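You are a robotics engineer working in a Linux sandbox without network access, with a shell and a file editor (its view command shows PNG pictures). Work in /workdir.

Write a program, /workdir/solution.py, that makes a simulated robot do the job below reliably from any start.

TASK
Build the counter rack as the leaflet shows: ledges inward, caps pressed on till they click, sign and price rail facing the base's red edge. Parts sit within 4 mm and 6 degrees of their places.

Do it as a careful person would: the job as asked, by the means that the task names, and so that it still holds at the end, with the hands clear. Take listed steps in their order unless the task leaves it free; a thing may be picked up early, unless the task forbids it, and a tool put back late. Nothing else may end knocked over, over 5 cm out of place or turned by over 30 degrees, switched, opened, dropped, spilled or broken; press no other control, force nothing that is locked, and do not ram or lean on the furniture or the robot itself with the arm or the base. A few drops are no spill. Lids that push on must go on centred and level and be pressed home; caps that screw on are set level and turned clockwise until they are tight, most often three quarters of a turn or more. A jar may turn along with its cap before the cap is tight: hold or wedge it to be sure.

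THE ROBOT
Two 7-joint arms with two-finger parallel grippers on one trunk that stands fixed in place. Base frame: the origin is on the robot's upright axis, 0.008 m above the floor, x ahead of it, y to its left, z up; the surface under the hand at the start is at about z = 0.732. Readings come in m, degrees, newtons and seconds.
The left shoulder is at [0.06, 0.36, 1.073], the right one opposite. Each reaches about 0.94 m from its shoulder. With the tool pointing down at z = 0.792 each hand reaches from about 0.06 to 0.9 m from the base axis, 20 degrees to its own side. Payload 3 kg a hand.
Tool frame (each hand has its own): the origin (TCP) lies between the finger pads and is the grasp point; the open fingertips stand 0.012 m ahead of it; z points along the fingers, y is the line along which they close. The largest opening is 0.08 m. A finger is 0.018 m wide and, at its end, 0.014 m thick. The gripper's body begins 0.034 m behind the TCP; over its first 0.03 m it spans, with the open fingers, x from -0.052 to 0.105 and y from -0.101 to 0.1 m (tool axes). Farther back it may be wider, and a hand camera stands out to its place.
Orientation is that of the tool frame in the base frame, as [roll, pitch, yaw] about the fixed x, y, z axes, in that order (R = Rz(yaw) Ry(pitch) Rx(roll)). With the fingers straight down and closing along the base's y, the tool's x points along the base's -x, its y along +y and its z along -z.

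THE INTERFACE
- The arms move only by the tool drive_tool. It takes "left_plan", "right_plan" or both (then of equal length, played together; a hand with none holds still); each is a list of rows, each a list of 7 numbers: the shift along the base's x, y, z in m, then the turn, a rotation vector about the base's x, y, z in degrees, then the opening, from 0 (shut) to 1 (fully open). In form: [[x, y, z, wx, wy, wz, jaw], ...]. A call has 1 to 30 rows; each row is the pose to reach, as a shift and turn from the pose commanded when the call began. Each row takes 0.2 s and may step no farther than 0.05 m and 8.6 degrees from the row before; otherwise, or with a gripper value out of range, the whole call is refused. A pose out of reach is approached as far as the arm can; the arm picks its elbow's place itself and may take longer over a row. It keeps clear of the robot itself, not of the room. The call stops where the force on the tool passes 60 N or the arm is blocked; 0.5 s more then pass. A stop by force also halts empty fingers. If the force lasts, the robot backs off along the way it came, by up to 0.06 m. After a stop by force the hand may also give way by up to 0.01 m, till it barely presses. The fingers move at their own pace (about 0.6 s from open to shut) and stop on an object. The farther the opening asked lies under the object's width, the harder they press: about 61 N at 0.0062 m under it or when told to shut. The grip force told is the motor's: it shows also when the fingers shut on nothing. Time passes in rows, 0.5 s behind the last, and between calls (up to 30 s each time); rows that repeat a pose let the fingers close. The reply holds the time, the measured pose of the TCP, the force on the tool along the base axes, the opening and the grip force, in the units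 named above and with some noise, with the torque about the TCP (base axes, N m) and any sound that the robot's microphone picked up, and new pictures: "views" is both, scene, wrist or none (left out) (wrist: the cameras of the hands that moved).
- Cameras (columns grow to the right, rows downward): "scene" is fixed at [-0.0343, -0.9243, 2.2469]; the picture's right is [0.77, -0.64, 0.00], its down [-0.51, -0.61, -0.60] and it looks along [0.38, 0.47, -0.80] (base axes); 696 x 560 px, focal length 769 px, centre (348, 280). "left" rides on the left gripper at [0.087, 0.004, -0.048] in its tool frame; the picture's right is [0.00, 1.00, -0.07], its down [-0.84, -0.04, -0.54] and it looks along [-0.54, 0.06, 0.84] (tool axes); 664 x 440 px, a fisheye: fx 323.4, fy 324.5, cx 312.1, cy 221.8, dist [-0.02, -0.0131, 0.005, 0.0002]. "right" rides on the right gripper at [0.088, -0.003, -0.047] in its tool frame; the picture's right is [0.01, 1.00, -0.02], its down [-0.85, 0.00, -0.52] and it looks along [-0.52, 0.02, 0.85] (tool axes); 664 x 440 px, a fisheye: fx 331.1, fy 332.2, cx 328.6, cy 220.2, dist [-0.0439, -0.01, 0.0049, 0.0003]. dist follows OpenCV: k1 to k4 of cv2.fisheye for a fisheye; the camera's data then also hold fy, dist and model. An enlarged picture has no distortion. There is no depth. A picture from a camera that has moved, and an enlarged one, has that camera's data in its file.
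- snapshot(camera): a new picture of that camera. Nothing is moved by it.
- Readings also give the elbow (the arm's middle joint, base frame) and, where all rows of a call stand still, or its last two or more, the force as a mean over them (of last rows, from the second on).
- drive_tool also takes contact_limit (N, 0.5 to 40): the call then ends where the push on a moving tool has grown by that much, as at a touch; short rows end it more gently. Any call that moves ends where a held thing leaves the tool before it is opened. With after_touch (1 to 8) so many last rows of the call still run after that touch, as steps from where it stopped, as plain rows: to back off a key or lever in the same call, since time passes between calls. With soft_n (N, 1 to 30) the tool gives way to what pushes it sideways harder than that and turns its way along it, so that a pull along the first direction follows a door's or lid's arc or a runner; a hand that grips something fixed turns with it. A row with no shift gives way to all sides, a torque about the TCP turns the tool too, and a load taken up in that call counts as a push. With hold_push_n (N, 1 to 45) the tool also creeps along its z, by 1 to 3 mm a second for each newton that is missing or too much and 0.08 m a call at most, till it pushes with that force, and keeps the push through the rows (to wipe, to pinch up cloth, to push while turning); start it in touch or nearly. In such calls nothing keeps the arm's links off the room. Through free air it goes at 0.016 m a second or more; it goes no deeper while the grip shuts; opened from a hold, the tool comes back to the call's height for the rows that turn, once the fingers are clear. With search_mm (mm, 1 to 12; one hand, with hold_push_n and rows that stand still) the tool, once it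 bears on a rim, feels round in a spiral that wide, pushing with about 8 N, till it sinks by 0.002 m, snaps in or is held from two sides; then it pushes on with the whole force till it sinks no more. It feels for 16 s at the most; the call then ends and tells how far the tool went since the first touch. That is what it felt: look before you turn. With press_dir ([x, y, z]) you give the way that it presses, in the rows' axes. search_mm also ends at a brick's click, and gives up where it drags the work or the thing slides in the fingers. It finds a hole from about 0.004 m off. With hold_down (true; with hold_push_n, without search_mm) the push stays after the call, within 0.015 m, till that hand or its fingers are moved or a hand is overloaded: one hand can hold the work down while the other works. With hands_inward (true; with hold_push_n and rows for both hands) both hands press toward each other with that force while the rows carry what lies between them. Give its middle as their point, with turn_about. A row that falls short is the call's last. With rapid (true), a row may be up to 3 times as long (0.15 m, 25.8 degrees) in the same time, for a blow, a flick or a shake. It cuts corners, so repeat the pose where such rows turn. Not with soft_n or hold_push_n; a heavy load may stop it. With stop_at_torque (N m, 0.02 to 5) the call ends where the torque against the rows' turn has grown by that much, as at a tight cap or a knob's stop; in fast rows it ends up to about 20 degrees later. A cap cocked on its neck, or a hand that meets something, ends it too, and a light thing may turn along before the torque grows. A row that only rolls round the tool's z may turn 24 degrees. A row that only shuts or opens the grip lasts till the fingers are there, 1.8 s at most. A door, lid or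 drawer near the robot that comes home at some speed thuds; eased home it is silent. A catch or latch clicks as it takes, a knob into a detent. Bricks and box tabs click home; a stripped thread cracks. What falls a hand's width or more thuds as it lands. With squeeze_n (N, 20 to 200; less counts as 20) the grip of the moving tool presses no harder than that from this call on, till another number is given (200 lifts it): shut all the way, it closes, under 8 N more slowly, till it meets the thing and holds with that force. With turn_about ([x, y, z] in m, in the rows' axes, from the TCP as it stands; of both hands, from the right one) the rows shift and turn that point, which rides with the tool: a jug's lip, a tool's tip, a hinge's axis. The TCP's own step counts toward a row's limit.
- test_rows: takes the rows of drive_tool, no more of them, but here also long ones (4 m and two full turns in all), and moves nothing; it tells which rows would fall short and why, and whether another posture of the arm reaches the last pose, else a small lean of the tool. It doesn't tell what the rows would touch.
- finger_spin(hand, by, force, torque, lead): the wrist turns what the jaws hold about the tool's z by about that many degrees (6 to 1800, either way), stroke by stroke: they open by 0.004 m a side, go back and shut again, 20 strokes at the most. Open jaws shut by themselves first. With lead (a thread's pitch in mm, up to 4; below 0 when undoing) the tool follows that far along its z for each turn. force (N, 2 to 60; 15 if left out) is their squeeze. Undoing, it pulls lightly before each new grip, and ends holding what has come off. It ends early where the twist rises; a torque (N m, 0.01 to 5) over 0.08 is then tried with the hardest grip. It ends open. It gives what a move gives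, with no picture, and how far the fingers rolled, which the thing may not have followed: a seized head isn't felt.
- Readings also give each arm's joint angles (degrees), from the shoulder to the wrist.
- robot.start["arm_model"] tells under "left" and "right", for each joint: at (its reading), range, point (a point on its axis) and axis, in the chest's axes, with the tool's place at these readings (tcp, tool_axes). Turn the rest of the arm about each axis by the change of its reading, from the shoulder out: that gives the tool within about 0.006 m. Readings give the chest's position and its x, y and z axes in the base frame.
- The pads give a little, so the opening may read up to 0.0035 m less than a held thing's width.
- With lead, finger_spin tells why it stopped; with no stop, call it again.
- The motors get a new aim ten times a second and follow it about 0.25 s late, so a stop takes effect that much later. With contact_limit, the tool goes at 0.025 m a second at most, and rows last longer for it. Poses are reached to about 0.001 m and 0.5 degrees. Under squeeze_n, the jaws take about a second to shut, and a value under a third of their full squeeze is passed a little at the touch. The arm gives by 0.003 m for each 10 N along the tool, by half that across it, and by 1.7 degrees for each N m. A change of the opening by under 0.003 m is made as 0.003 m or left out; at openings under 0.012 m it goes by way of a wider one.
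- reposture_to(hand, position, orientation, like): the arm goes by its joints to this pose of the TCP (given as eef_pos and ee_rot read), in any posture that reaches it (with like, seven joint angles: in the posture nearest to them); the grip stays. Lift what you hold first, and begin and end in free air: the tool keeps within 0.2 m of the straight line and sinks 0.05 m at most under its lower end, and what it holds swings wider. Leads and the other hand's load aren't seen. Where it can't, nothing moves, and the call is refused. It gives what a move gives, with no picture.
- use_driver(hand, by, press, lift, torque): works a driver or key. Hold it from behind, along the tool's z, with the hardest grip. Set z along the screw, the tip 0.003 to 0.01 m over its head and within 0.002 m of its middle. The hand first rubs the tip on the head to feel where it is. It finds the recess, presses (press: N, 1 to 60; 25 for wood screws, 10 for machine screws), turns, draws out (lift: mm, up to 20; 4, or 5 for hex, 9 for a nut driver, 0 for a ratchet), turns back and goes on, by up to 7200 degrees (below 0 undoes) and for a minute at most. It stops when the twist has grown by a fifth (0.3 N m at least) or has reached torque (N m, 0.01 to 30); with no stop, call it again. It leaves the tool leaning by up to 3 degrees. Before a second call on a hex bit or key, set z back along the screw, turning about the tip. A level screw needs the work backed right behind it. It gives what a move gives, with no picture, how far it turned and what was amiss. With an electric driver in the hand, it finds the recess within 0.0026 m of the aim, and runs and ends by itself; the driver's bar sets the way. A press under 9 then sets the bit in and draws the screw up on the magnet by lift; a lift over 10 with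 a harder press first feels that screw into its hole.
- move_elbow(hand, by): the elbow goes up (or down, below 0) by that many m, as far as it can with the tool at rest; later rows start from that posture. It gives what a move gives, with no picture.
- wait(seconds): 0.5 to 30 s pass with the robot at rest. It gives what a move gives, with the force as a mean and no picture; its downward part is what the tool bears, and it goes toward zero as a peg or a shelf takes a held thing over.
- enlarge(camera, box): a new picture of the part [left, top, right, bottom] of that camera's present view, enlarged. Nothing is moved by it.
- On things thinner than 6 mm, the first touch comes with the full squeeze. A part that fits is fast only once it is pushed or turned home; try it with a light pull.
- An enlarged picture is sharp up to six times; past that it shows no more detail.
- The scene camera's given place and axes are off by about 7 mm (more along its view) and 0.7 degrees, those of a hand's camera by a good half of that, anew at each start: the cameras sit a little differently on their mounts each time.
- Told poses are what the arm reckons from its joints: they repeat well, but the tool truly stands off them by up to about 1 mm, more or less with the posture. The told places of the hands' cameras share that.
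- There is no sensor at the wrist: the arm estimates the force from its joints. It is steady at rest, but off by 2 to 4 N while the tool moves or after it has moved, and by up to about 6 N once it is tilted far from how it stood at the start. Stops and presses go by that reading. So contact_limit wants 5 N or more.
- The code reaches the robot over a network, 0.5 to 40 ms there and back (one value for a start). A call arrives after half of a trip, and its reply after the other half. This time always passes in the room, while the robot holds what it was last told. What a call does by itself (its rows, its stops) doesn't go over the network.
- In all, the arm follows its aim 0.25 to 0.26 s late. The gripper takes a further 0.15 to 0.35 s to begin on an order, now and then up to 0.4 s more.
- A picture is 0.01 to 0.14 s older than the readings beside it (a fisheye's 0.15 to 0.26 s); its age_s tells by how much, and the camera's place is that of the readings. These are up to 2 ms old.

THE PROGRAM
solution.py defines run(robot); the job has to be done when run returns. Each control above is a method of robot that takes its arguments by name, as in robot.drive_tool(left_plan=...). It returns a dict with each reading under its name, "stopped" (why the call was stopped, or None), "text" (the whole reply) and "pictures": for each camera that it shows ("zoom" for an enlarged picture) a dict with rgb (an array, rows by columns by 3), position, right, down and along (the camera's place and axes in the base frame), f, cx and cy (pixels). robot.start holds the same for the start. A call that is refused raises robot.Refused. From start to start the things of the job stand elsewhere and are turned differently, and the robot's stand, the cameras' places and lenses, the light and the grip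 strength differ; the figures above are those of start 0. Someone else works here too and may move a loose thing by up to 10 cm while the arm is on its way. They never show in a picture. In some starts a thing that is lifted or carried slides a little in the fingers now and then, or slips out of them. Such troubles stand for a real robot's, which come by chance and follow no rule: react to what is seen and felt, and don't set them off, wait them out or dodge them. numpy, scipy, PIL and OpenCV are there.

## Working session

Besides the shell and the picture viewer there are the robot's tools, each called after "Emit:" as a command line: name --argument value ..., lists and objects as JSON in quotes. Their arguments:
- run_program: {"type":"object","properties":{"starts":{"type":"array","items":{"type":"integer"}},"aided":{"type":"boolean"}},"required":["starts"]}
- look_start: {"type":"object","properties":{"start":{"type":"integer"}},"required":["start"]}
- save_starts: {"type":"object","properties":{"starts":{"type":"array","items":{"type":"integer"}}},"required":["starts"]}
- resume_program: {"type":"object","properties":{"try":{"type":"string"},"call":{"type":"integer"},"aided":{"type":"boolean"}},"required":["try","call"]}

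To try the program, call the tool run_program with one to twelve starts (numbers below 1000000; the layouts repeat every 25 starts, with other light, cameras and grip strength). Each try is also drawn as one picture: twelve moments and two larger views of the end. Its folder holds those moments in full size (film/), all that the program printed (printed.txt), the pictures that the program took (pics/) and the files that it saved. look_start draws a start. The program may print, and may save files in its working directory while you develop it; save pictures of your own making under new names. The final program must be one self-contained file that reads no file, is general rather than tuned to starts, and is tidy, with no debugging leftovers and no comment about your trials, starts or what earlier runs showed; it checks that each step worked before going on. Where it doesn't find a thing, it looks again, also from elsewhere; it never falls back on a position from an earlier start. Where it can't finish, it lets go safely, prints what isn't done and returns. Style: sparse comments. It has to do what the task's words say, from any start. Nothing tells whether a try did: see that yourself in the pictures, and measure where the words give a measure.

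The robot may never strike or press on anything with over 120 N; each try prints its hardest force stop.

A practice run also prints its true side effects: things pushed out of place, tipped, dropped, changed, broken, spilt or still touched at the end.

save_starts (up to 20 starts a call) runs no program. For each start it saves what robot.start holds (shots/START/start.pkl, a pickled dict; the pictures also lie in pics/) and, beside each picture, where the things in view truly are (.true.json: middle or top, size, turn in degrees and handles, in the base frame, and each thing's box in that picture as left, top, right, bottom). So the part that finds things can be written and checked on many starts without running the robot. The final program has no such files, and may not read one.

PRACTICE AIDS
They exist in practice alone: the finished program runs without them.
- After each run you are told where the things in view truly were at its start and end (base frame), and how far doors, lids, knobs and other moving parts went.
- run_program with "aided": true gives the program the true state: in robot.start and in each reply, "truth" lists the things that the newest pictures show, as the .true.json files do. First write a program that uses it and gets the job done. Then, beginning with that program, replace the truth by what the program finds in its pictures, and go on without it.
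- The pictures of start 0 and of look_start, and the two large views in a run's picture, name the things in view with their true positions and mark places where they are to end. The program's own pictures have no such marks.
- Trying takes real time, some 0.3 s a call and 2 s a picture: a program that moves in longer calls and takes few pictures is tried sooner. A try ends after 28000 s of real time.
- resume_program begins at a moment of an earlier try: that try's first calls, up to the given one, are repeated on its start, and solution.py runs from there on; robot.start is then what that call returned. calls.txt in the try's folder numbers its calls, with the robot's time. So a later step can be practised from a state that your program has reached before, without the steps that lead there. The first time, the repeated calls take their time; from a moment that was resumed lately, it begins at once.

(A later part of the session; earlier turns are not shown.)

```bash
cd /workdir && ls -la . src dev runs && cat src/a_core.py
```

```text
.:
total 64
drwxr-xr-x  8 agent agent  4096 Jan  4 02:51 .
drwxr-xr-x 22 root  root   4096 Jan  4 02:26 ..
drwxr-xr-x  2 agent agent  4096 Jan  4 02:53 dev
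-rw-r--r--  1 agent agent   519 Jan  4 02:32 mont.py
drwxr-xr-x  2 agent agent  4096 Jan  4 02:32 pics
drwxr-xr-x  8 agent agent  4096 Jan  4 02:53 runs
drwxr-xr-x 14 agent agent  4096 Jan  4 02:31 shots
-rw-r--r--  1 agent agent 20581 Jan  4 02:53 solution.py
drwxr-xr-x  2 agent agent  4096 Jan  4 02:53 src
drwxr-xr-x  3 agent agent  4096 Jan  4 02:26 start0

dev:
total 64
drwxr-xr-x 2 agent agent 4096 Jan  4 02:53 .
drwxr-xr-x 8 agent agent 4096 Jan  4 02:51 ..
-rw-r--r-- 1 agent agent  822 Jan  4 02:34 e1.py
-rw-r--r-- 1 agent agent 1648 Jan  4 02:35 e2.py
-rw-r--r-- 1 agent agent 1100 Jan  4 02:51 e3.py
-rw-r--r-- 1 agent agent 1816 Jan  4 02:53 e4.py
-rw-r--r-- 1 agent agent 2581 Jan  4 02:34 explib.py
-rw-r--r-- 1 agent agent  385 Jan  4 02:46 m0.py
-rw-r--r-- 1 agent agent 1102 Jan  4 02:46 m1.py
-rw-r--r-- 1 agent agent 2267 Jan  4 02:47 m2.py
-rw-r--r-- 1 agent agent 2350 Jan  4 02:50 m3.py
-rw-r--r-- 1 agent agent 3260 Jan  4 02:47 meas.py
-rw-r--r-- 1 agent agent  457 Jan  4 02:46 mount1.pkl
-rw-r--r-- 1 agent agent  770 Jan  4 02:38 t_cal.py
-rw-r--r-- 1 agent agent 1558 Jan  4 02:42 t_cal2.py
-rw-r--r-- 1 agent agent 1871 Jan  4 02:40 t_cal3.py

runs:
total 32
drwxr-xr-x 8 agent agent 4096 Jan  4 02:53 .
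drwxr-xr-x 8 agent agent 4096 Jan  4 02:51 ..
drwxr-xr-x 4 agent agent 4096 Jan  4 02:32 002_start1
drwxr-xr-x 4 agent agent 4096 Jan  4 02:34 003_start1
drwxr-xr-x 4 agent agent 4096 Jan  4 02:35 004_start1
drwxr-xr-x 4 agent agent 4096 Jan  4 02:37 005_start1
drwxr-xr-x 4 agent agent 4096 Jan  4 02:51 006_start1
drwxr-xr-x 4 agent agent 4096 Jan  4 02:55 007_start1

src:
total 40
drwxr-xr-x 2 agent agent  4096 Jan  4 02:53 .
drwxr-xr-x 8 agent agent  4096 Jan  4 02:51 ..
-rw-r--r-- 1 agent agent 11031 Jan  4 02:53 a_core.py
-rw-r--r-- 1 agent agent 11326 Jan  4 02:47 b_fit.py
-rw-r--r-- 1 agent agent  7734 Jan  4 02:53 c_arm.py
"""Builds the counter rack: posts, two tiers of beams and boards, caps, price rail and sign."""
import itertools

import cv2
import numpy as np
from scipy import ndimage
from scipy.optimize import least_squares
from scipy.spatial import ConvexHull
from scipy.spatial.transform import Rotation

MM = 1e-3
HANDS = ("left", "right")
EX, EY, EZ = np.eye(3)


class Trouble(Exception):
    """A step did not work."""


# ---------------------------------------------------------------- poses

def pose(rot=None, at=(0, 0, 0)):
    T = np.eye(4)
    if rot is not None:
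        T[:3, :3] = rot
    T[:3, 3] = at
    return T


def shift(x=0.0, y=0.0, z=0.0):
    return pose(at=(x, y, z))


def turn(axis, degrees):
    return pose(Rotation.from_rotvec(np.asarray(axis) * np.radians(degrees)).as_matrix())


def twist(v):
    """Pose from a shift (m) and a rotation vector (rad)."""
    return pose(cv2.Rodrigues(np.array(v[3:6], float))[0], v[:3])


def inv(T):
    return pose(T[:3, :3].T, -T[:3, :3].T @ T[:3, 3])


def apply(T, points):
    return np.asarray(points) @ T[:3, :3].T + T[:3, 3]


def rotvec(R):
    return Rotation.from_matrix(R).as_rotvec()


def apart(A, B):
    """Distance (m) and angle (degrees) between two poses."""
    cos = (np.trace(A[:3, :3].T @ B[:3, :3]) - 1) / 2
    return np.linalg.norm(A[:3, 3] - B[:3, 3]), np.degrees(np.arccos(np.clip(cos, -1, 1)))


def yaw_of(T):
    return np.degrees(np.arctan2(T[1, 0], T[0, 0]))


def tilt_of(T):
    return np.degrees(np.arccos(np.clip(T[2, 2], -1, 1)))


def upright(x, y, z, yaw):
    return shift(x, y, z) @ turn(EZ, yaw)


def raised(T, by):
    return shift(z=by) @ T


def wrap(angle, period=360):
    return (angle + period / 2) % period - period / 2


def unit(v):
    return v / np.maximum(np.linalg.norm(v, axis=-1, keepdims=True), 1e-12)


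# ---------------------------------------------------------------- cameras

def sample(image, uv):
    """Bilinear lookup of any array of pixel positions."""
    flat = np.asarray(uv, np.float32).reshape(-1, 2)
    n = len(flat)
    flat = np.concatenate([flat, np.zeros((1024 - n % 1024, 2), np.float32)]).reshape(-1, 1024, 2)
    out = cv2.remap(image, flat, None, cv2.INTER_LINEAR, borderMode=cv2.BORDER_REPLICATE)
    return out.reshape((-1,) + image.shape[2:])[:n].reshape(uv.shape[:-1] + image.shape[2:])


class View:
    """A picture with its camera, and the state of the hand that carried the camera."""

    def __init__(self, picture, tool=None, width=0.08, screws=np.zeros((7, 6))):
        self.rgb = np.ascontiguousarray(picture["rgb"])
        axes = np.stack([picture[k] for k in ("right", "down", "along")], axis=1)
        u, _, vt = np.linalg.svd(axes)
        self.told = pose(u @ vt, picture["position"])
        self.f = np.array([picture["f"], picture.get("fy", picture["f"])])
        self.c = np.array([picture["cx"], picture["cy"]]) - 0.25
        self.dist = picture["dist"] if picture.get("model") == "fisheye" else None
        self.size = np.array(self.rgb.shape[1::-1])
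        self.tool, self.width, self.screws = tool, width, screws
        self.cache = {}
        self.correct(np.eye(4))

    def correct(self, mount, offsets=np.zeros(7)):
        self.pose = twist(offsets @ self.screws) @ self.told @ mount
        self.eye = self.pose[:3, 3]

    def project(self, points):
        p = (np.asarray(points) - self.eye) @ self.pose[:3, :3]
        if self.dist is None:
            return p[..., :2] / np.maximum(p[..., 2:], 1e-4) * self.f + self.c
        r = np.maximum(np.linalg.norm(p[..., :2], axis=-1, keepdims=True), 1e-9)
        return p[..., :2] / r * self._bend(np.arctan2(r, p[..., 2:])) * self.f + self.c

    def _bend(self, angle):
        return angle * np.polyval([*self.dist[::-1], 1], np.minimum(angle, 1.5) ** 2)

    def rays(self, uv):
        q = (np.asarray(uv, float) - self.c) / self.f
        if self.dist is not None:
            r = np.maximum(np.linalg.norm(q, axis=-1, keepdims=True), 1e-9)
            angles = np.linspace(0, 1.4, 1400)
            q = q / r * np.tan(np.interp(r, self._bend(angles), angles))
        return unit(np.concatenate([q, np.ones_like(q[..., :1])], axis=-1)) @ self.pose[:3, :3].T

    def on_level(self, uv, z):
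        d = self.rays(uv)
        return self.eye + d * (z - self.eye[2]) / np.minimum(d[..., 2:], -1e-3)

    def inside(self, uv, margin=3):
        ok = np.all((uv > margin) & (uv < self.size - 1 - margin), axis=-1)
        if self.dist is not None:
            ok &= np.linalg.norm((uv - self.c) / self.f, axis=-1) < 0.95
        return ok


class Chart:
    """A level grid, x along its rows and y along its columns, to lay pictures out on."""

    def __init__(self, low, high, step):
        self.low, self.step = np.array(low[:2], float), step
        self.shape = tuple(np.ceil((np.array(high[:2]) - self.low) / step).astype(int))
        self.xy = self.place(np.stack(np.indices(self.shape)[::-1], axis=-1))

    def place(self, uv):
        return self.low + np.asarray(uv)[..., ::-1] * self.step

    def pixel(self, xy):
        return ((np.asarray(xy)[..., :2] - self.low) / self.step)[..., ::-1]

    def draw(self, view, z, image=None):
        """The picture as if all it shows lay at height z, and where it is valid."""
        points = np.dstack([self.xy, np.full(self.shape, z)])
        uv = view.project(points).astype(np.float32)
        valid = cv2.remap(clear_part(view), uv / 4, None, cv2.INTER_LINEAR) == 255
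        return cv2.remap(view.rgb if image is None else image, uv, None, cv2.INTER_LINEAR), valid


def behind_hand(view, points):
    """Which points the camera's own gripper hides."""
    if view.tool is None:
        return np.zeros(points.shape[:-1], bool)
    to_tool = inv(view.tool)
    eye = apply(to_tool, view.eye)
    d = (apply(to_tool, points) - eye).astype(np.float32)
    d[np.abs(d) < 1e-7] = 1e-7
    w = view.width / 2
    boxes = [((-0.03, -0.105, -0.1), (0.023, 0.105, -0.033))]
    for side in (-1, 1):
        boxes.append(((-0.0105, side * (w - 0.0015), -0.012), (0.0105, side * (w + 0.017), 0.0135)))
        boxes.append(((-0.013, side * (w + 0.004), -0.04), (0.013, side * (w + 0.03), -0.004)))
    hidden = np.zeros(points.shape[:-1], bool)
    for a, b in boxes:
        ta, tb = np.float32(a - eye) / d, np.float32(b - eye) / d
        enter, leave = np.minimum(ta, tb).max(-1), np.maximum(ta, tb).min(-1)
        hidden |= (enter < leave) & (enter < 1) & (leave > 0)
    return hidden


def clear_part(view):
    """Where the gripper leaves the picture free, at a quarter of its size."""
    if "clear" not in view.cache:
        uv = 4 * np.stack(np.indices(view.size[::-1] // 4)[::-1], axis=-1)
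        clear = view.inside(uv, 0) & ~behind_hand(view, view.eye + view.rays(uv))
        view.cache["clear"] = clear.astype(np.uint8) * 255
    return view.cache["clear"]


def log_colour(rgb):
    """Redness, blueness and brightness, each as a logarithm."""
    r, g, b = np.moveaxis(np.log(np.asarray(rgb, np.float32) + 12), -1, 0)
    return np.stack([r - g, b - g, (r + g + b) / 3], axis=-1)


def wood_colour(colours):
    warm = colours[(colours[..., 0] - colours[..., 1] > 0.28) & (colours[..., 0] > 0.02)]
    return np.median(warm if len(warm) > 100 else colours.reshape(-1, 3), axis=0)


def grain(chart, view, z):
    """The bench's grain at even contrast, and where it shows."""
    image, valid = chart.draw(view, z)
    colour = log_colour(cv2.GaussianBlur(image, (0, 0), 1.5))
    valid &= np.all(np.abs(colour - wood_colour(colour[valid])) < (0.15, 0.22, 0.7), axis=-1)
    valid = cv2.erode(valid.astype(np.uint8), np.ones((7, 7), np.uint8)).astype(np.float32)

    def blur(a, sigma):
        return cv2.GaussianBlur(a * valid, (0, 0), sigma) / (cv2.GaussianBlur(valid, (0, 0), sigma) + 1e-4)

    grey = np.log(image.astype(np.float32) @ np.float32([0.3, 0.5, 0.2]) + 10)
    fine = blur(grey, 1.0) - blur(grey, 4)
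    return valid * fine / np.sqrt(blur(fine ** 2, 7) + 1e-5), valid


def match_grain(chart, a, b, reach, half=20):
    """Patches of one laid-out picture found in another: both places and a weight matrix."""
    (image_a, valid_a), (image_b, valid_b) = a, b
    both = cv2.blur(valid_a * valid_b, (2 * half + 1,) * 2)
    r = half + reach
    found = []
    for v, u in itertools.product(*(range(r, n - r, 3 * half // 2) for n in chart.shape)):
        if both[v, u] < 0.7:
            continue
        patch = image_a[v - half:v + half + 1, u - half:u + half + 1]
        score = cv2.matchTemplate(image_b[v - r:v + r + 1, u - r:u + r + 1], patch, cv2.TM_CCOEFF_NORMED)
        _, best, _, (i, j) = cv2.minMaxLoc(score)
        if best < 0.65 or not (0 < i < 2 * reach and 0 < j < 2 * reach):
            continue
        s = score[j - 1:j + 2, i - 1:i + 2].astype(float)
        cross = (s[2, 2] + s[0, 0] - s[0, 2] - s[2, 0]) / 4
        curve = -np.array([[s[1, 0] + s[1, 2] - 2 * best, cross], [cross, s[0, 1] + s[2, 1] - 2 * best]])
        values, axes = np.linalg.eigh(curve)
        if values[0] < 0.002:
            continue
        fine = np.linalg.solve(curve, [(s[1, 2] - s[1, 0]) / 2, (s[2, 1] - s[0, 1]) / 2])
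        weight = (axes * np.minimum(values / 0.15, 1) ** 0.6).T[:, ::-1]
        found.append((chart.place([u, v]), chart.place(np.array([u + i - reach, v + j - reach]) + fine), weight))
    return found


def calibrate(views, centre, z):
    """Camera mount and bench height that make the bench's grain agree between the views."""
    x = np.array([0, 0, 0, 0, 0, 0, z], float)
    prior = np.array([4 * MM] * 3 + [np.radians(0.4)] * 3)
    for step, reach, spread in ((1.2 * MM, 26, 1.5 * MM), (0.6 * MM, 8, 0.4 * MM), (0.5 * MM, 4, 0.2 * MM)):
        chart = Chart(np.array(centre[:2]) - 0.2, np.array(centre[:2]) + 0.2, step)
        laid = [grain(chart, v, x[6]) for v in views]
        pairs = []
        for i, j in itertools.combinations(range(len(views)), 2):
            found = match_grain(chart, laid[i], laid[j], reach)
            if found:
                a, b, weight = (np.array(k) for k in zip(*found))
                level = np.full((len(a), 1), x[6])
                pairs.append((views[i], views[i].project(np.hstack([a, level])),
                              views[j], views[j].project(np.hstack([b, level])), weight))
        if len(pairs) < len(views):
            raise Trouble("the bench shows too little grain to check the camera by")

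        def misses(x):
            for v in views:
                v.correct(twist(x))
            return np.concatenate([np.einsum("nij,nj->ni", w, (a.on_level(p, x[6]) - b.on_level(q, x[6]))[:, :2])
                                   for a, p, b, q, w in pairs])

        for width in (4 * spread, 2 * spread, spread, spread):
            trust = 1 / (1 + (misses(x) ** 2).sum(1, keepdims=True) / (2 * width) ** 2)
            x = least_squares(lambda x: np.append(misses(x) * trust / width, 3 * x[:6] / prior), x, x_scale=MM).x
        left = np.linalg.norm(misses(x), axis=1)
    return twist(x), x[6], left
```

```bash
cd /workdir && cat src/b_fit.py src/c_arm.py dev/e4.py
```

```text
# ---------------------------------------------------------------- shapes

def box(x, y, z, bevel=0.0):
    """Corners of a box; a single number is a half size about zero."""
    spans = np.array([(-k, k) if np.isscalar(k) else k for k in (x, y, z)], float)
    signs = np.array(list(itertools.product((-1, 1), repeat=3)))
    corners = spans.mean(1) + signs * np.abs(spans[:, 1] - spans[:, 0]) / 2
    if not bevel:
        return corners
    return np.concatenate([corners - signs * bevel * (1 - axis) for axis in np.eye(3)])


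def prism(outline, span, axis):
    """Corners of an outline drawn out along an axis."""
    return np.concatenate([np.insert(np.array(outline, float), axis, k, axis=1) for k in span])


class Shape:
    """Convex pieces, given in mm, with the edges between their faces."""

    def __init__(self, pieces, tints=None):
        self.corners = np.concatenate(pieces) * MM
        ends, sides, widths, owner, planes, first = [], [], [], [], [], 0
        for number, piece in enumerate(pieces):
            hull = ConvexHull(piece * MM)
            planes.append(np.unique(hull.equations.round(7) + 0.0, axis=0))
            for a, neighbours in enumerate(hull.neighbors):
                for k, b in enumerate(neighbours):
                    normals = hull.equations[[a, b], :3]
                    if a < b and normals[0] @ normals[1] < 0.999:
                        pair = np.delete(hull.simplices[a], k)
                        rest = (piece - piece[pair[0]]) * MM
                        away = np.linalg.norm(np.cross(rest, unit(rest[pair[1]])), axis=1)
                        widths.append([away[np.abs(rest @ n) < 1e-6].max() for n in normals])
                        ends.append(first + pair)
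                        sides.append(normals)
                        owner.append(number)
            first += len(piece)
        self.ends, self.sides, self.widths = np.array(ends), np.array(sides), np.array(widths)
        self.piece_tints = np.array(tints if isinstance(tints, list) else [tints or ""] * len(pieces))
        self.tints = self.piece_tints[owner]
        self.planes = np.concatenate(planes).astype(np.float32)
        self.starts = np.cumsum([0] + [len(p) for p in planes[:-1]])
        self.low, self.high = self.corners.min(0), self.corners.max(0)

    def hits(self, eye, points, grow=0.0):
        """How far along each line from the eye each piece is met; infinite where it is not."""
        d = (points - eye).astype(np.float32)
        result = np.full((len(d), len(self.starts)), np.inf, np.float32)
        d[d == 0] = 1e-9
        a, b = (self.low - abs(grow) - eye) / d, (self.high + abs(grow) - eye) / d
        near = np.minimum(a, b).max(1) < np.maximum(a, b).min(1)
        if near.any():
            slope = d[near] @ self.planes[:, :3].T
            slope[slope == 0] = 1e-12
            t = np.float32(grow - self.planes[:, :3] @ eye - self.planes[:, 3]) / slope
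            enter = np.maximum.reduceat(np.where(slope < 0, t, 0), self.starts, axis=1)
            leave = np.minimum.reduceat(np.where(slope > 0, t, np.inf), self.starts, axis=1)
            result[near] = np.where(enter < leave, enter, np.inf)
        return result


class Thing:
    def __init__(self, kind, at, scale=1.0):
        self.kind, self.shape, self.pose, self.scale = kind, SHAPES[kind], at, scale

    def world(self, points):
        return apply(self.pose, np.asarray(points) * self.scale)

    def local(self, points):
        return apply(inv(self.pose), points) / self.scale

    def hits(self, eye, points, grow=0.0):
        return self.shape.hits(self.local(eye), self.local(points), grow)

    def moved(self, at):
        return Thing(self.kind, at, self.scale)

    @property
    def at(self):
        return self.pose[:3, 3]


# ---------------------------------------------------------------- fitting shapes to pictures

class Marks:
    """Points on those edges of a thing that a view should show."""

    def __init__(self, view, thing, others=(), spacing=7, narrowest=0):
        self.view, shape = view, thing.shape
        eye = thing.local(view.eye)
        a, b = shape.corners[shape.ends.T]
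        facing = np.einsum("nkj,nj->nk", shape.sides, unit(eye - (a + b) / 2))
        reach = np.maximum(np.minimum(*(np.linalg.norm(k - eye, axis=1) for k in (a, b))), 0.05)
        pixels = np.linalg.norm(np.cross(b - a, unit(eye - (a + b) / 2)), axis=1) / reach * view.f[0]
        crease = (shape.widths * facing).min(1) / reach * view.f[0] > narrowest
        count = np.where(crease | (facing.prod(1) < 0), np.round(pixels / spacing), 0).astype(int)
        edge = np.repeat(np.arange(len(a)), count)
        part = (np.arange(len(edge)) - np.repeat(np.cumsum(count) - count, count) + 0.5) / count[edge]
        local = a[edge] + (b - a)[edge] * part[:, None]
        points = thing.world(local)
        keep = view.inside(view.project(points), 6) & ~behind_hand(view, points)
        keep[keep] = thing.hits(view.eye, points[keep], -0.05 * MM).min(1) > 1
        for other in others:
            if other is not thing:
                keep[keep] = other.hits(view.eye, points[keep], 0.3 * MM).min(1) > 1
        self.edge, self.part, self.local, points = edge[keep], part[keep], local[keep], points[keep]
        self.uv = view.project(points)
        self.along = unit(view.project(thing.world(self.local + unit(b - a)[self.edge] * 1e-4)) - self.uv)
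        across = self.along[:, ::-1] * (1, -1)
        outward = view.project(thing.world(self.local + shape.sides[self.edge].sum(1) * 1e-4)) - self.uv
        self.across = across * np.where((across * outward).sum(1, keepdims=True) < 0, -1, 1)
        self.tints = shape.tints[self.edge]
        self.depth = np.linalg.norm(points - view.eye, axis=1)
        self.step = facing[self.edge].min(1) < 0
        beside = view.eye + view.rays(self.uv + 0.3 * self.across)
        self.outline = self.step.copy()
        for other in {thing, *others}:
            if other is thing or set(other.shape.piece_tints) & set(self.tints) - {""}:
                same = self.tints[:, None] == other.shape.piece_tints
                self.outline &= ~(np.isfinite(other.hits(view.eye, beside)) & same).any(1)

    def profile(self, image, reach):
        """Mean colours across the edges, every half pixel."""
        steps = np.arange(-2 * reach - 4, 2 * reach + 5) / 2
        line = self.uv[:, None] + self.across[:, None] * steps[:, None]
        return np.mean([sample(image, line + k * self.along[:, None]) for k in (-2.4, -1.2, 0, 1.2, 2.4)], axis=0)

    def search(self, reach):
        """Finds up to three likely places of each edge in the picture, with their worth."""
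        colours = self.profile(toned(self.view), reach)
        slope = np.linalg.norm(colours[:, 2:] - colours[:, :-2], axis=2)
        before, here, after = slope[:, 2:-4], slope[:, 3:-3], slope[:, 4:-2]
        worth = np.where((here > before) & (here >= after), np.maximum(here - 1.5, 0) / (here + 8), 0)
        worth[~self.step] *= 0.5
        for tint in set(self.tints) - {""}:
            member = self.profile(tint_map(self.view, tint), reach)
            drop = np.clip(1.5 * (member[:, :-8] - member[:, 8:]), 0.03, 1)
            mine = self.tints == tint
            worth[mine & self.outline] *= drop[mine & self.outline]
            worth[mine & ~self.outline] *= 0.6 * (1.03 - drop[mine & ~self.outline])
        fine = (after - before) / np.maximum(2 * (2 * here - before - after), 1e-6)
        offsets = (np.arange(here.shape[1]) + np.clip(fine, -1, 1)) / 2 - reach
        best = np.argsort(-worth * (1 - 0.3 * np.abs(offsets) / reach), axis=1)[:, :3]
        self.worth, self.offsets = (np.take_along_axis(k, best, axis=1) for k in (worth, offsets))
        return self

    def shifts(self, points):
        return ((self.view.project(points) - self.uv) * self.across).sum(1)


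def toned(view):
    if "toned" not in view.cache:
        view.cache["toned"] = cv2.GaussianBlur(22 * np.sqrt(view.rgb.astype(np.float32) + 10), (0, 0), 0.7)
    return view.cache["toned"]


def settle(marks, shifts, x, spread, widths):
    """Robust Gauss-Newton steps toward the found edges; widths are in pixels, from coarse to fine."""
    worth, offsets = (np.concatenate([getattr(m, k) for m in marks]) for k in ("worth", "offsets"))
    start, base = x.copy(), shifts(x)
    slopes = np.stack([(shifts(x + 1e-5 * d) - base) / 1e-5 for d in np.eye(len(x))], axis=1)
    for width in widths:
        miss = offsets - (base + slopes @ (x - start))[:, None]
        pull = worth ** 2 * np.exp(-0.5 * (miss / width[:, None]) ** 2)
        weight = pull / (pull.sum(1, keepdims=True) + 0.004) * worth / (2.5 * width[:, None]) ** 2
        stiffness = slopes.T @ (slopes * weight.sum(1, keepdims=True)) + np.diag(spread ** -2.0)
        x = x + np.linalg.solve(stiffness, slopes.T @ (weight * miss).sum(1) - x / spread ** 2)
    return x, np.linalg.inv(stiffness)


def fit(views, things, arrange, spread, others=(), slack=4 * MM):
    """Tunes the numbers that `arrange` turns into the things' poses, until their edges match the views."""
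    spread = np.array(spread, float)
    x, doubt = np.zeros(len(spread)), np.diag(spread ** 2)
    scene = [*things, *others]
    for stage in [slack * 0.5 ** k for k in range(6) if slack * 0.5 ** k > 1.2 * MM] + [0.8 * MM, 0.4 * MM]:
        arrange(x)
        pairs = [(t, Marks(v, t, scene, narrowest=4 * (stage < MM))) for v in views for t in things]
        pairs = [(t, m) for t, m in pairs if len(m.uv)]
        if not pairs:
            break
        sizes = [np.maximum(stage * m.view.f[0] / m.depth, 1.6) for _, m in pairs]
        marks = [m.search(int(min(np.median(size) + 2, 60))) for (_, m), size in zip(pairs, sizes)]

        def shifts(x):
            arrange(x)
            return np.concatenate([m.shifts(t.world(m.local)) for t, m in pairs])

        x, doubt = settle(marks, shifts, x, spread, [np.concatenate(sizes) * k for k in np.geomspace(0.7, 0.25, 8)])
    arrange(x)
    return x, doubt


def support(views, thing, others=(), within=0.5 * MM):
    """How well the views bear out a thing's edges (0 to 1), and on how many marks."""
    total = count = 0
    for view in views:
        m = Marks(view, thing, others)
        if m.step.any():
            size = np.maximum(within * view.f[0] / m.depth, 1.0)
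            m.search(int(np.median(size) + 2))
            found = (np.minimum(m.worth / 0.25, 1) * np.exp(-0.5 * (m.offsets / size[:, None]) ** 4)).max(1)
            counted = m.outline | (m.step & (m.tints == ""))
            total, count = total + found[counted].sum(), count + counted.sum()
    return total / max(count, 1), count


LEVEL = (10, 10, 0, 0, 0, 10)


def fit_pose(views, thing, freedom=LEVEL, others=(), slack=4 * MM, about=None):
    """Fits one thing; freedom is the likely shift (mm) and turn (degrees) on each axis of `about`."""
    spread = np.array(freedom) * ([MM] * 3 + [np.radians(1)] * 3)
    free = np.flatnonzero(spread)
    about = thing.pose if about is None else about
    offset = inv(about) @ thing.pose

    def arrange(x):
        v = np.zeros(6)
        v[free] = x
        thing.pose = about @ twist(v) @ offset

    fit(views, [thing], arrange, spread[free], others, slack)
    return support(views, thing, others)


# ---------------------------------------------------------------- arms

DOWN = pose(np.diag([-1.0, 1.0, -1.0]))


def tool_pose(at, yaw=0.0, pitch=0.0, roll=0.0):
    """Fingers down and the camera toward the robot at zero; pitch lifts the camera's side."""
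    return upright(*at, yaw) @ DOWN @ turn(EY, pitch) @ turn(EX, roll)


def lean_and_yaw(T):
    axis = np.cross(-EZ, T[:3, 2])
    lean = unit(axis) * np.arctan2(np.linalg.norm(axis), -T[2, 2])
    return lean, yaw_of(twist([0, 0, 0, *-lean]) @ T @ DOWN)


class Arm:
    def __init__(self, robot, hand):
        self.robot, self.hand = robot, hand
        start = robot.start
        model = start["arm_model"][hand]
        chest = pose(np.transpose(start["chest axes"]), start["chest position"])
        self.points, self.axes = apply(chest, model["point"]), np.array(model["axis"]) @ chest[:3, :3].T
        self.rest, self.spin_range = np.array(model["at"]), model["range"][6]
        self.offsets, self.mount = np.zeros(7), np.eye(4)
        self.held, self.heard = None, ""
        self.read(start)
        self.aim, self.jaw = self.pose, self.width
        self.shoulder, elbow, wrist = self.points[[0, 3, 5]]
        self.upper, self.fore = np.linalg.norm(elbow - self.shoulder), np.linalg.norm(wrist - elbow)
        self.droop = np.arccos(abs(unit(wrist - elbow) @ self.axes[4]))
        wrist = apply(inv(self.pose), wrist)
        self.crank, self.neck = np.hypot(*wrist[:2]), -wrist[2]
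        self.sense = np.sign(self.axes[6] @ self.pose[:3, 2])
        self.side = np.sign(self.shoulder[1])
        self.lens = View(start["pictures"][hand])
        self.bracket = inv(self.pose) @ self.lens.told

    def read(self, reply):
        def own(name):
            return np.array(reply[f"{self.hand}_{name}"], float)

        told = pose(Rotation.from_euler("xyz", own("ee_rot"), degrees=True).as_matrix(), own("eef_pos"))
        self.force, self.width = own("contact_force"), float(own("gripper_width"))
        T, self.screws = np.eye(4), np.zeros((7, 6))
        for k, angle in enumerate(own("joint angles") - self.rest):
            axis = T[:3, :3] @ self.axes[k]
            self.screws[k] = *np.cross(apply(T, self.points[k]), axis), *axis
            T = T @ pose(at=self.points[k]) @ turn(self.axes[k], angle) @ pose(at=-self.points[k])
        self.told = told
        self.heard += reply["text"]

    @property
    def pose(self):
        return twist(self.offsets @ self.screws) @ self.told

    @property
    def camera(self):
        return self.bracket @ self.mount

    def posture(self, poses):
        """Elbow, wrist, spare reach (m), bend of the wrist and last joint's angle, with the elbow up."""
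        poses = np.reshape(poses, (-1, 4, 4))
        z = poses[:, :3, 2]
        flange = poses[:, :3, 3] - self.neck * z
        forearm = unit(unit(flange - self.shoulder) - 0.4 * EZ)
        for _ in range(4):
            back = -unit(forearm - (forearm * z).sum(1, keepdims=True) * z)
            wrist = flange + self.crank * back
            span = np.linalg.norm(wrist - self.shoulder, axis=1, keepdims=True)
            out = (wrist - self.shoulder) / span
            up = unit(EZ - out[:, 2:] * out)
            rise = np.arccos(np.clip((self.fore ** 2 + span ** 2 - self.upper ** 2) / (2 * self.fore * span), -1, 1))
            elbow = wrist - self.fore * (np.cos(rise) * out - np.sin(rise) * up)
            forearm = np.cos(rise + self.droop) * out - np.sin(rise + self.droop) * up
        bend = np.degrees(np.arccos(np.clip((forearm * z).sum(1), -1, 1)))
        x = poses[:, :3, 0]
        spin = self.sense * np.degrees(np.arctan2((np.cross(back, x) * z).sum(1), (back * x).sum(1)))
        middle = np.mean(self.spin_range)
        return elbow, wrist, self.upper + self.fore - span[:, 0], bend, middle + wrap(spin - middle)

    def strain(self, poses):
        """0 for a comfortable pose, 1 at the limit of what the arm can do."""
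        _, _, spare, bend, spin = self.posture(poses)
        room = np.minimum(spin - self.spin_range[0], self.spin_range[1] - spin)
        return np.max([0 * spare, (0.04 - spare) / 0.034, (spare - 0.38) / 0.06, (32 - bend) / 18,
                       (bend - 120) / 35, (28 - room) / 20], axis=0)

    def between(self, A, B, step=0.035, angle=7.5):
        """Poses from A (left out) to B, turning the way round that the last joint allows."""
        (lean_a, yaw_a), (lean_b, yaw_b) = lean_and_yaw(A), lean_and_yaw(B)
        spun = -self.sense * np.diff(self.posture([A, B])[4])[0]
        yaw = spun + wrap(yaw_b - yaw_a - spun)
        turned = abs(yaw) + np.degrees(np.linalg.norm(lean_b - lean_a))
        n = max(1, int(np.ceil(max(apart(A, B)[0] / step, turned / angle))))
        return [twist([*(A[:3, 3] + k * (B - A)[:3, 3]), *(lean_a + k * (lean_b - lean_a))])
                @ turn(EZ, yaw_a + k * yaw) @ DOWN for k in np.arange(1, n + 1) / n]

    def drive(self, poses, **options):
        """Plays the poses as rows; returns why the arm stopped short, or None."""
        for first in range(0, len(poses), 30):
            part = poses[first:first + 30]
            rows = [[*(T - self.aim)[:3, 3], *np.degrees(rotvec(T[:3, :3] @ self.aim[:3, :3].T)),
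                     np.clip(self.jaw / 0.08, 0, 1)] for T in part]
            reply = self.robot.drive_tool(**{f"{self.hand}_plan": np.array(rows).tolist()}, **options)
            self.read(reply)
            stopped = reply["stopped"] or ("out of reach" if "out of reach" in reply["text"] else None)
            self.aim = self.pose if stopped else part[-1]
            if stopped:
                return stopped
        return None

    def go(self, *goals, step=0.035, angle=7.5, **options):
        legs = zip((self.aim, *goals), goals)
        return self.drive([T for A, B in legs for T in self.between(A, B, step, angle)], **options)

    def trim(self, within=0.25 * MM, lever=0.05):
        """Takes out what the arm is off its aim; lever is how far from the TCP that matters."""
        goal = self.aim
        for _ in range(3):
            distance, angle = apart(self.pose, goal)
            if max(distance, np.radians(angle - 0.08) * lever) < within:
                break
            self.aim = self.pose
            stopped = self.go(goal)
            if stopped:
                return stopped
        return None

    def set_jaw(self, width, **options):
        self.jaw = width
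        return self.drive([self.aim], **options)

    def rest_for(self, seconds=0.5):
        self.read(self.robot.wait(seconds=seconds))

    def viewpoint(self, target, distance, yaw=0.0, pitch=0.0, roll=0.0):
        """Tool pose from which the camera looks at the target."""
        T = tool_pose((0, 0, 0), yaw, pitch, roll)
        return pose(at=target - apply(T @ self.camera, distance * EZ)) @ T

    def look(self, points=None, size=300, margin=12):
        """An enlarged picture round the points, or of the middle of the camera's view."""
        lens = self.lens
        lens.told = self.pose @ self.bracket
        lens.correct(self.mount)
        low, high = lens.c - size / 2, lens.c + size / 2
        if points is not None:
            uv = np.clip(lens.project(points), lens.c - 235, lens.c + 235)
            low, high = uv.min(0) - margin, uv.max(0) + margin
            grow = np.maximum(70 - (high - low), 0) / 2
            low, high = low - grow, high + grow
        low, high = np.clip(low, 0, lens.size - 40), np.clip(high, 40, lens.size)
        reply = self.robot.enlarge(camera=self.hand, box=[int(k) for k in (*low, *high)])
        view = View(reply["pictures"]["zoom"], self.pose, self.width, self.screws)
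        view.correct(self.mount, self.offsets)
        return view

import pickle,time
def run(robot):
    np.set_printoptions(precision=2,suppress=True,linewidth=170)
    A={h:Arm(robot,h) for h in HANDS}; log=[]; t0=time.time()
    def park(a): a.go(tool_pose((.38,a.side*.52,1.08)))
    park(A['left'])
    for h in ('right','left'):
        a=A[h];s=a.side
        for x,y,d,yaw,pitch,roll in [(.70,.52,.45,0,15,0),(.78,.36,.45,0,0,0),(.70,.22,.48,0,20,0),(.72,-.02,.45,-s*20,8,0),(.62,.10,.34,-s*90,25,0),(.60,.22,.36,-s*170,25,0),(.64,.30,.42,-s*90,0,0),(.66,.2,.40,0,15,25),(.66,.2,.40,0,15,-25),(.62,.30,.36,s*70,15,0),(.74,.3,.48,0,-12,0)]:
            T=a.viewpoint(np.array([x,s*y,.74]),d,yaw,pitch,roll)
            st=a.go(T);a.rest_for()
            v=a.look(size=340);v.hand=h;log.append(v)
            e,w,sp,b,spin=a.posture(T);r=robot.wait(seconds=.5)
            print(h,T[:3,3],st,a.strain(T),sp,b,spin,r[h+'_joint angles'],e,r[h+'_elbow'])
        if h=='right':
            T=tool_pose((.62,-.1,1.0),90,10)
            def err(): D=a.pose@inv(a.aim);return np.r_[(a.pose-a.aim)[:3,3]*1e3,np.degrees(rotvec(D[:3,:3]))]
            for T in (tool_pose((.62,-.1,1.0),90,10),tool_pose((.70,.05,1.0),0,0)):
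                a.go(T);print('arrive',err())
                for k in range(3):
                    g=a.aim;a.aim=a.pose;a.go(g);print(' trim',err())
                for k in range(4):
                    a.go(raised(a.aim,-.005));print(' down',err())
                for k in range(4):
                    g=a.aim;a.aim=a.pose;a.go(raised(g,-.003));print(' down+trim',err())
                for k in range(3): a.rest_for();print(' rest',err())
        park(a)
    log.append(View(robot.snapshot(camera='scene')['pictures']['scene']));log[-1].hand='scene'
    pickle.dump([v.__dict__ for v in log],open('views.pkl','wb'))
    print(time.time()-t0, ' '*2100)
```

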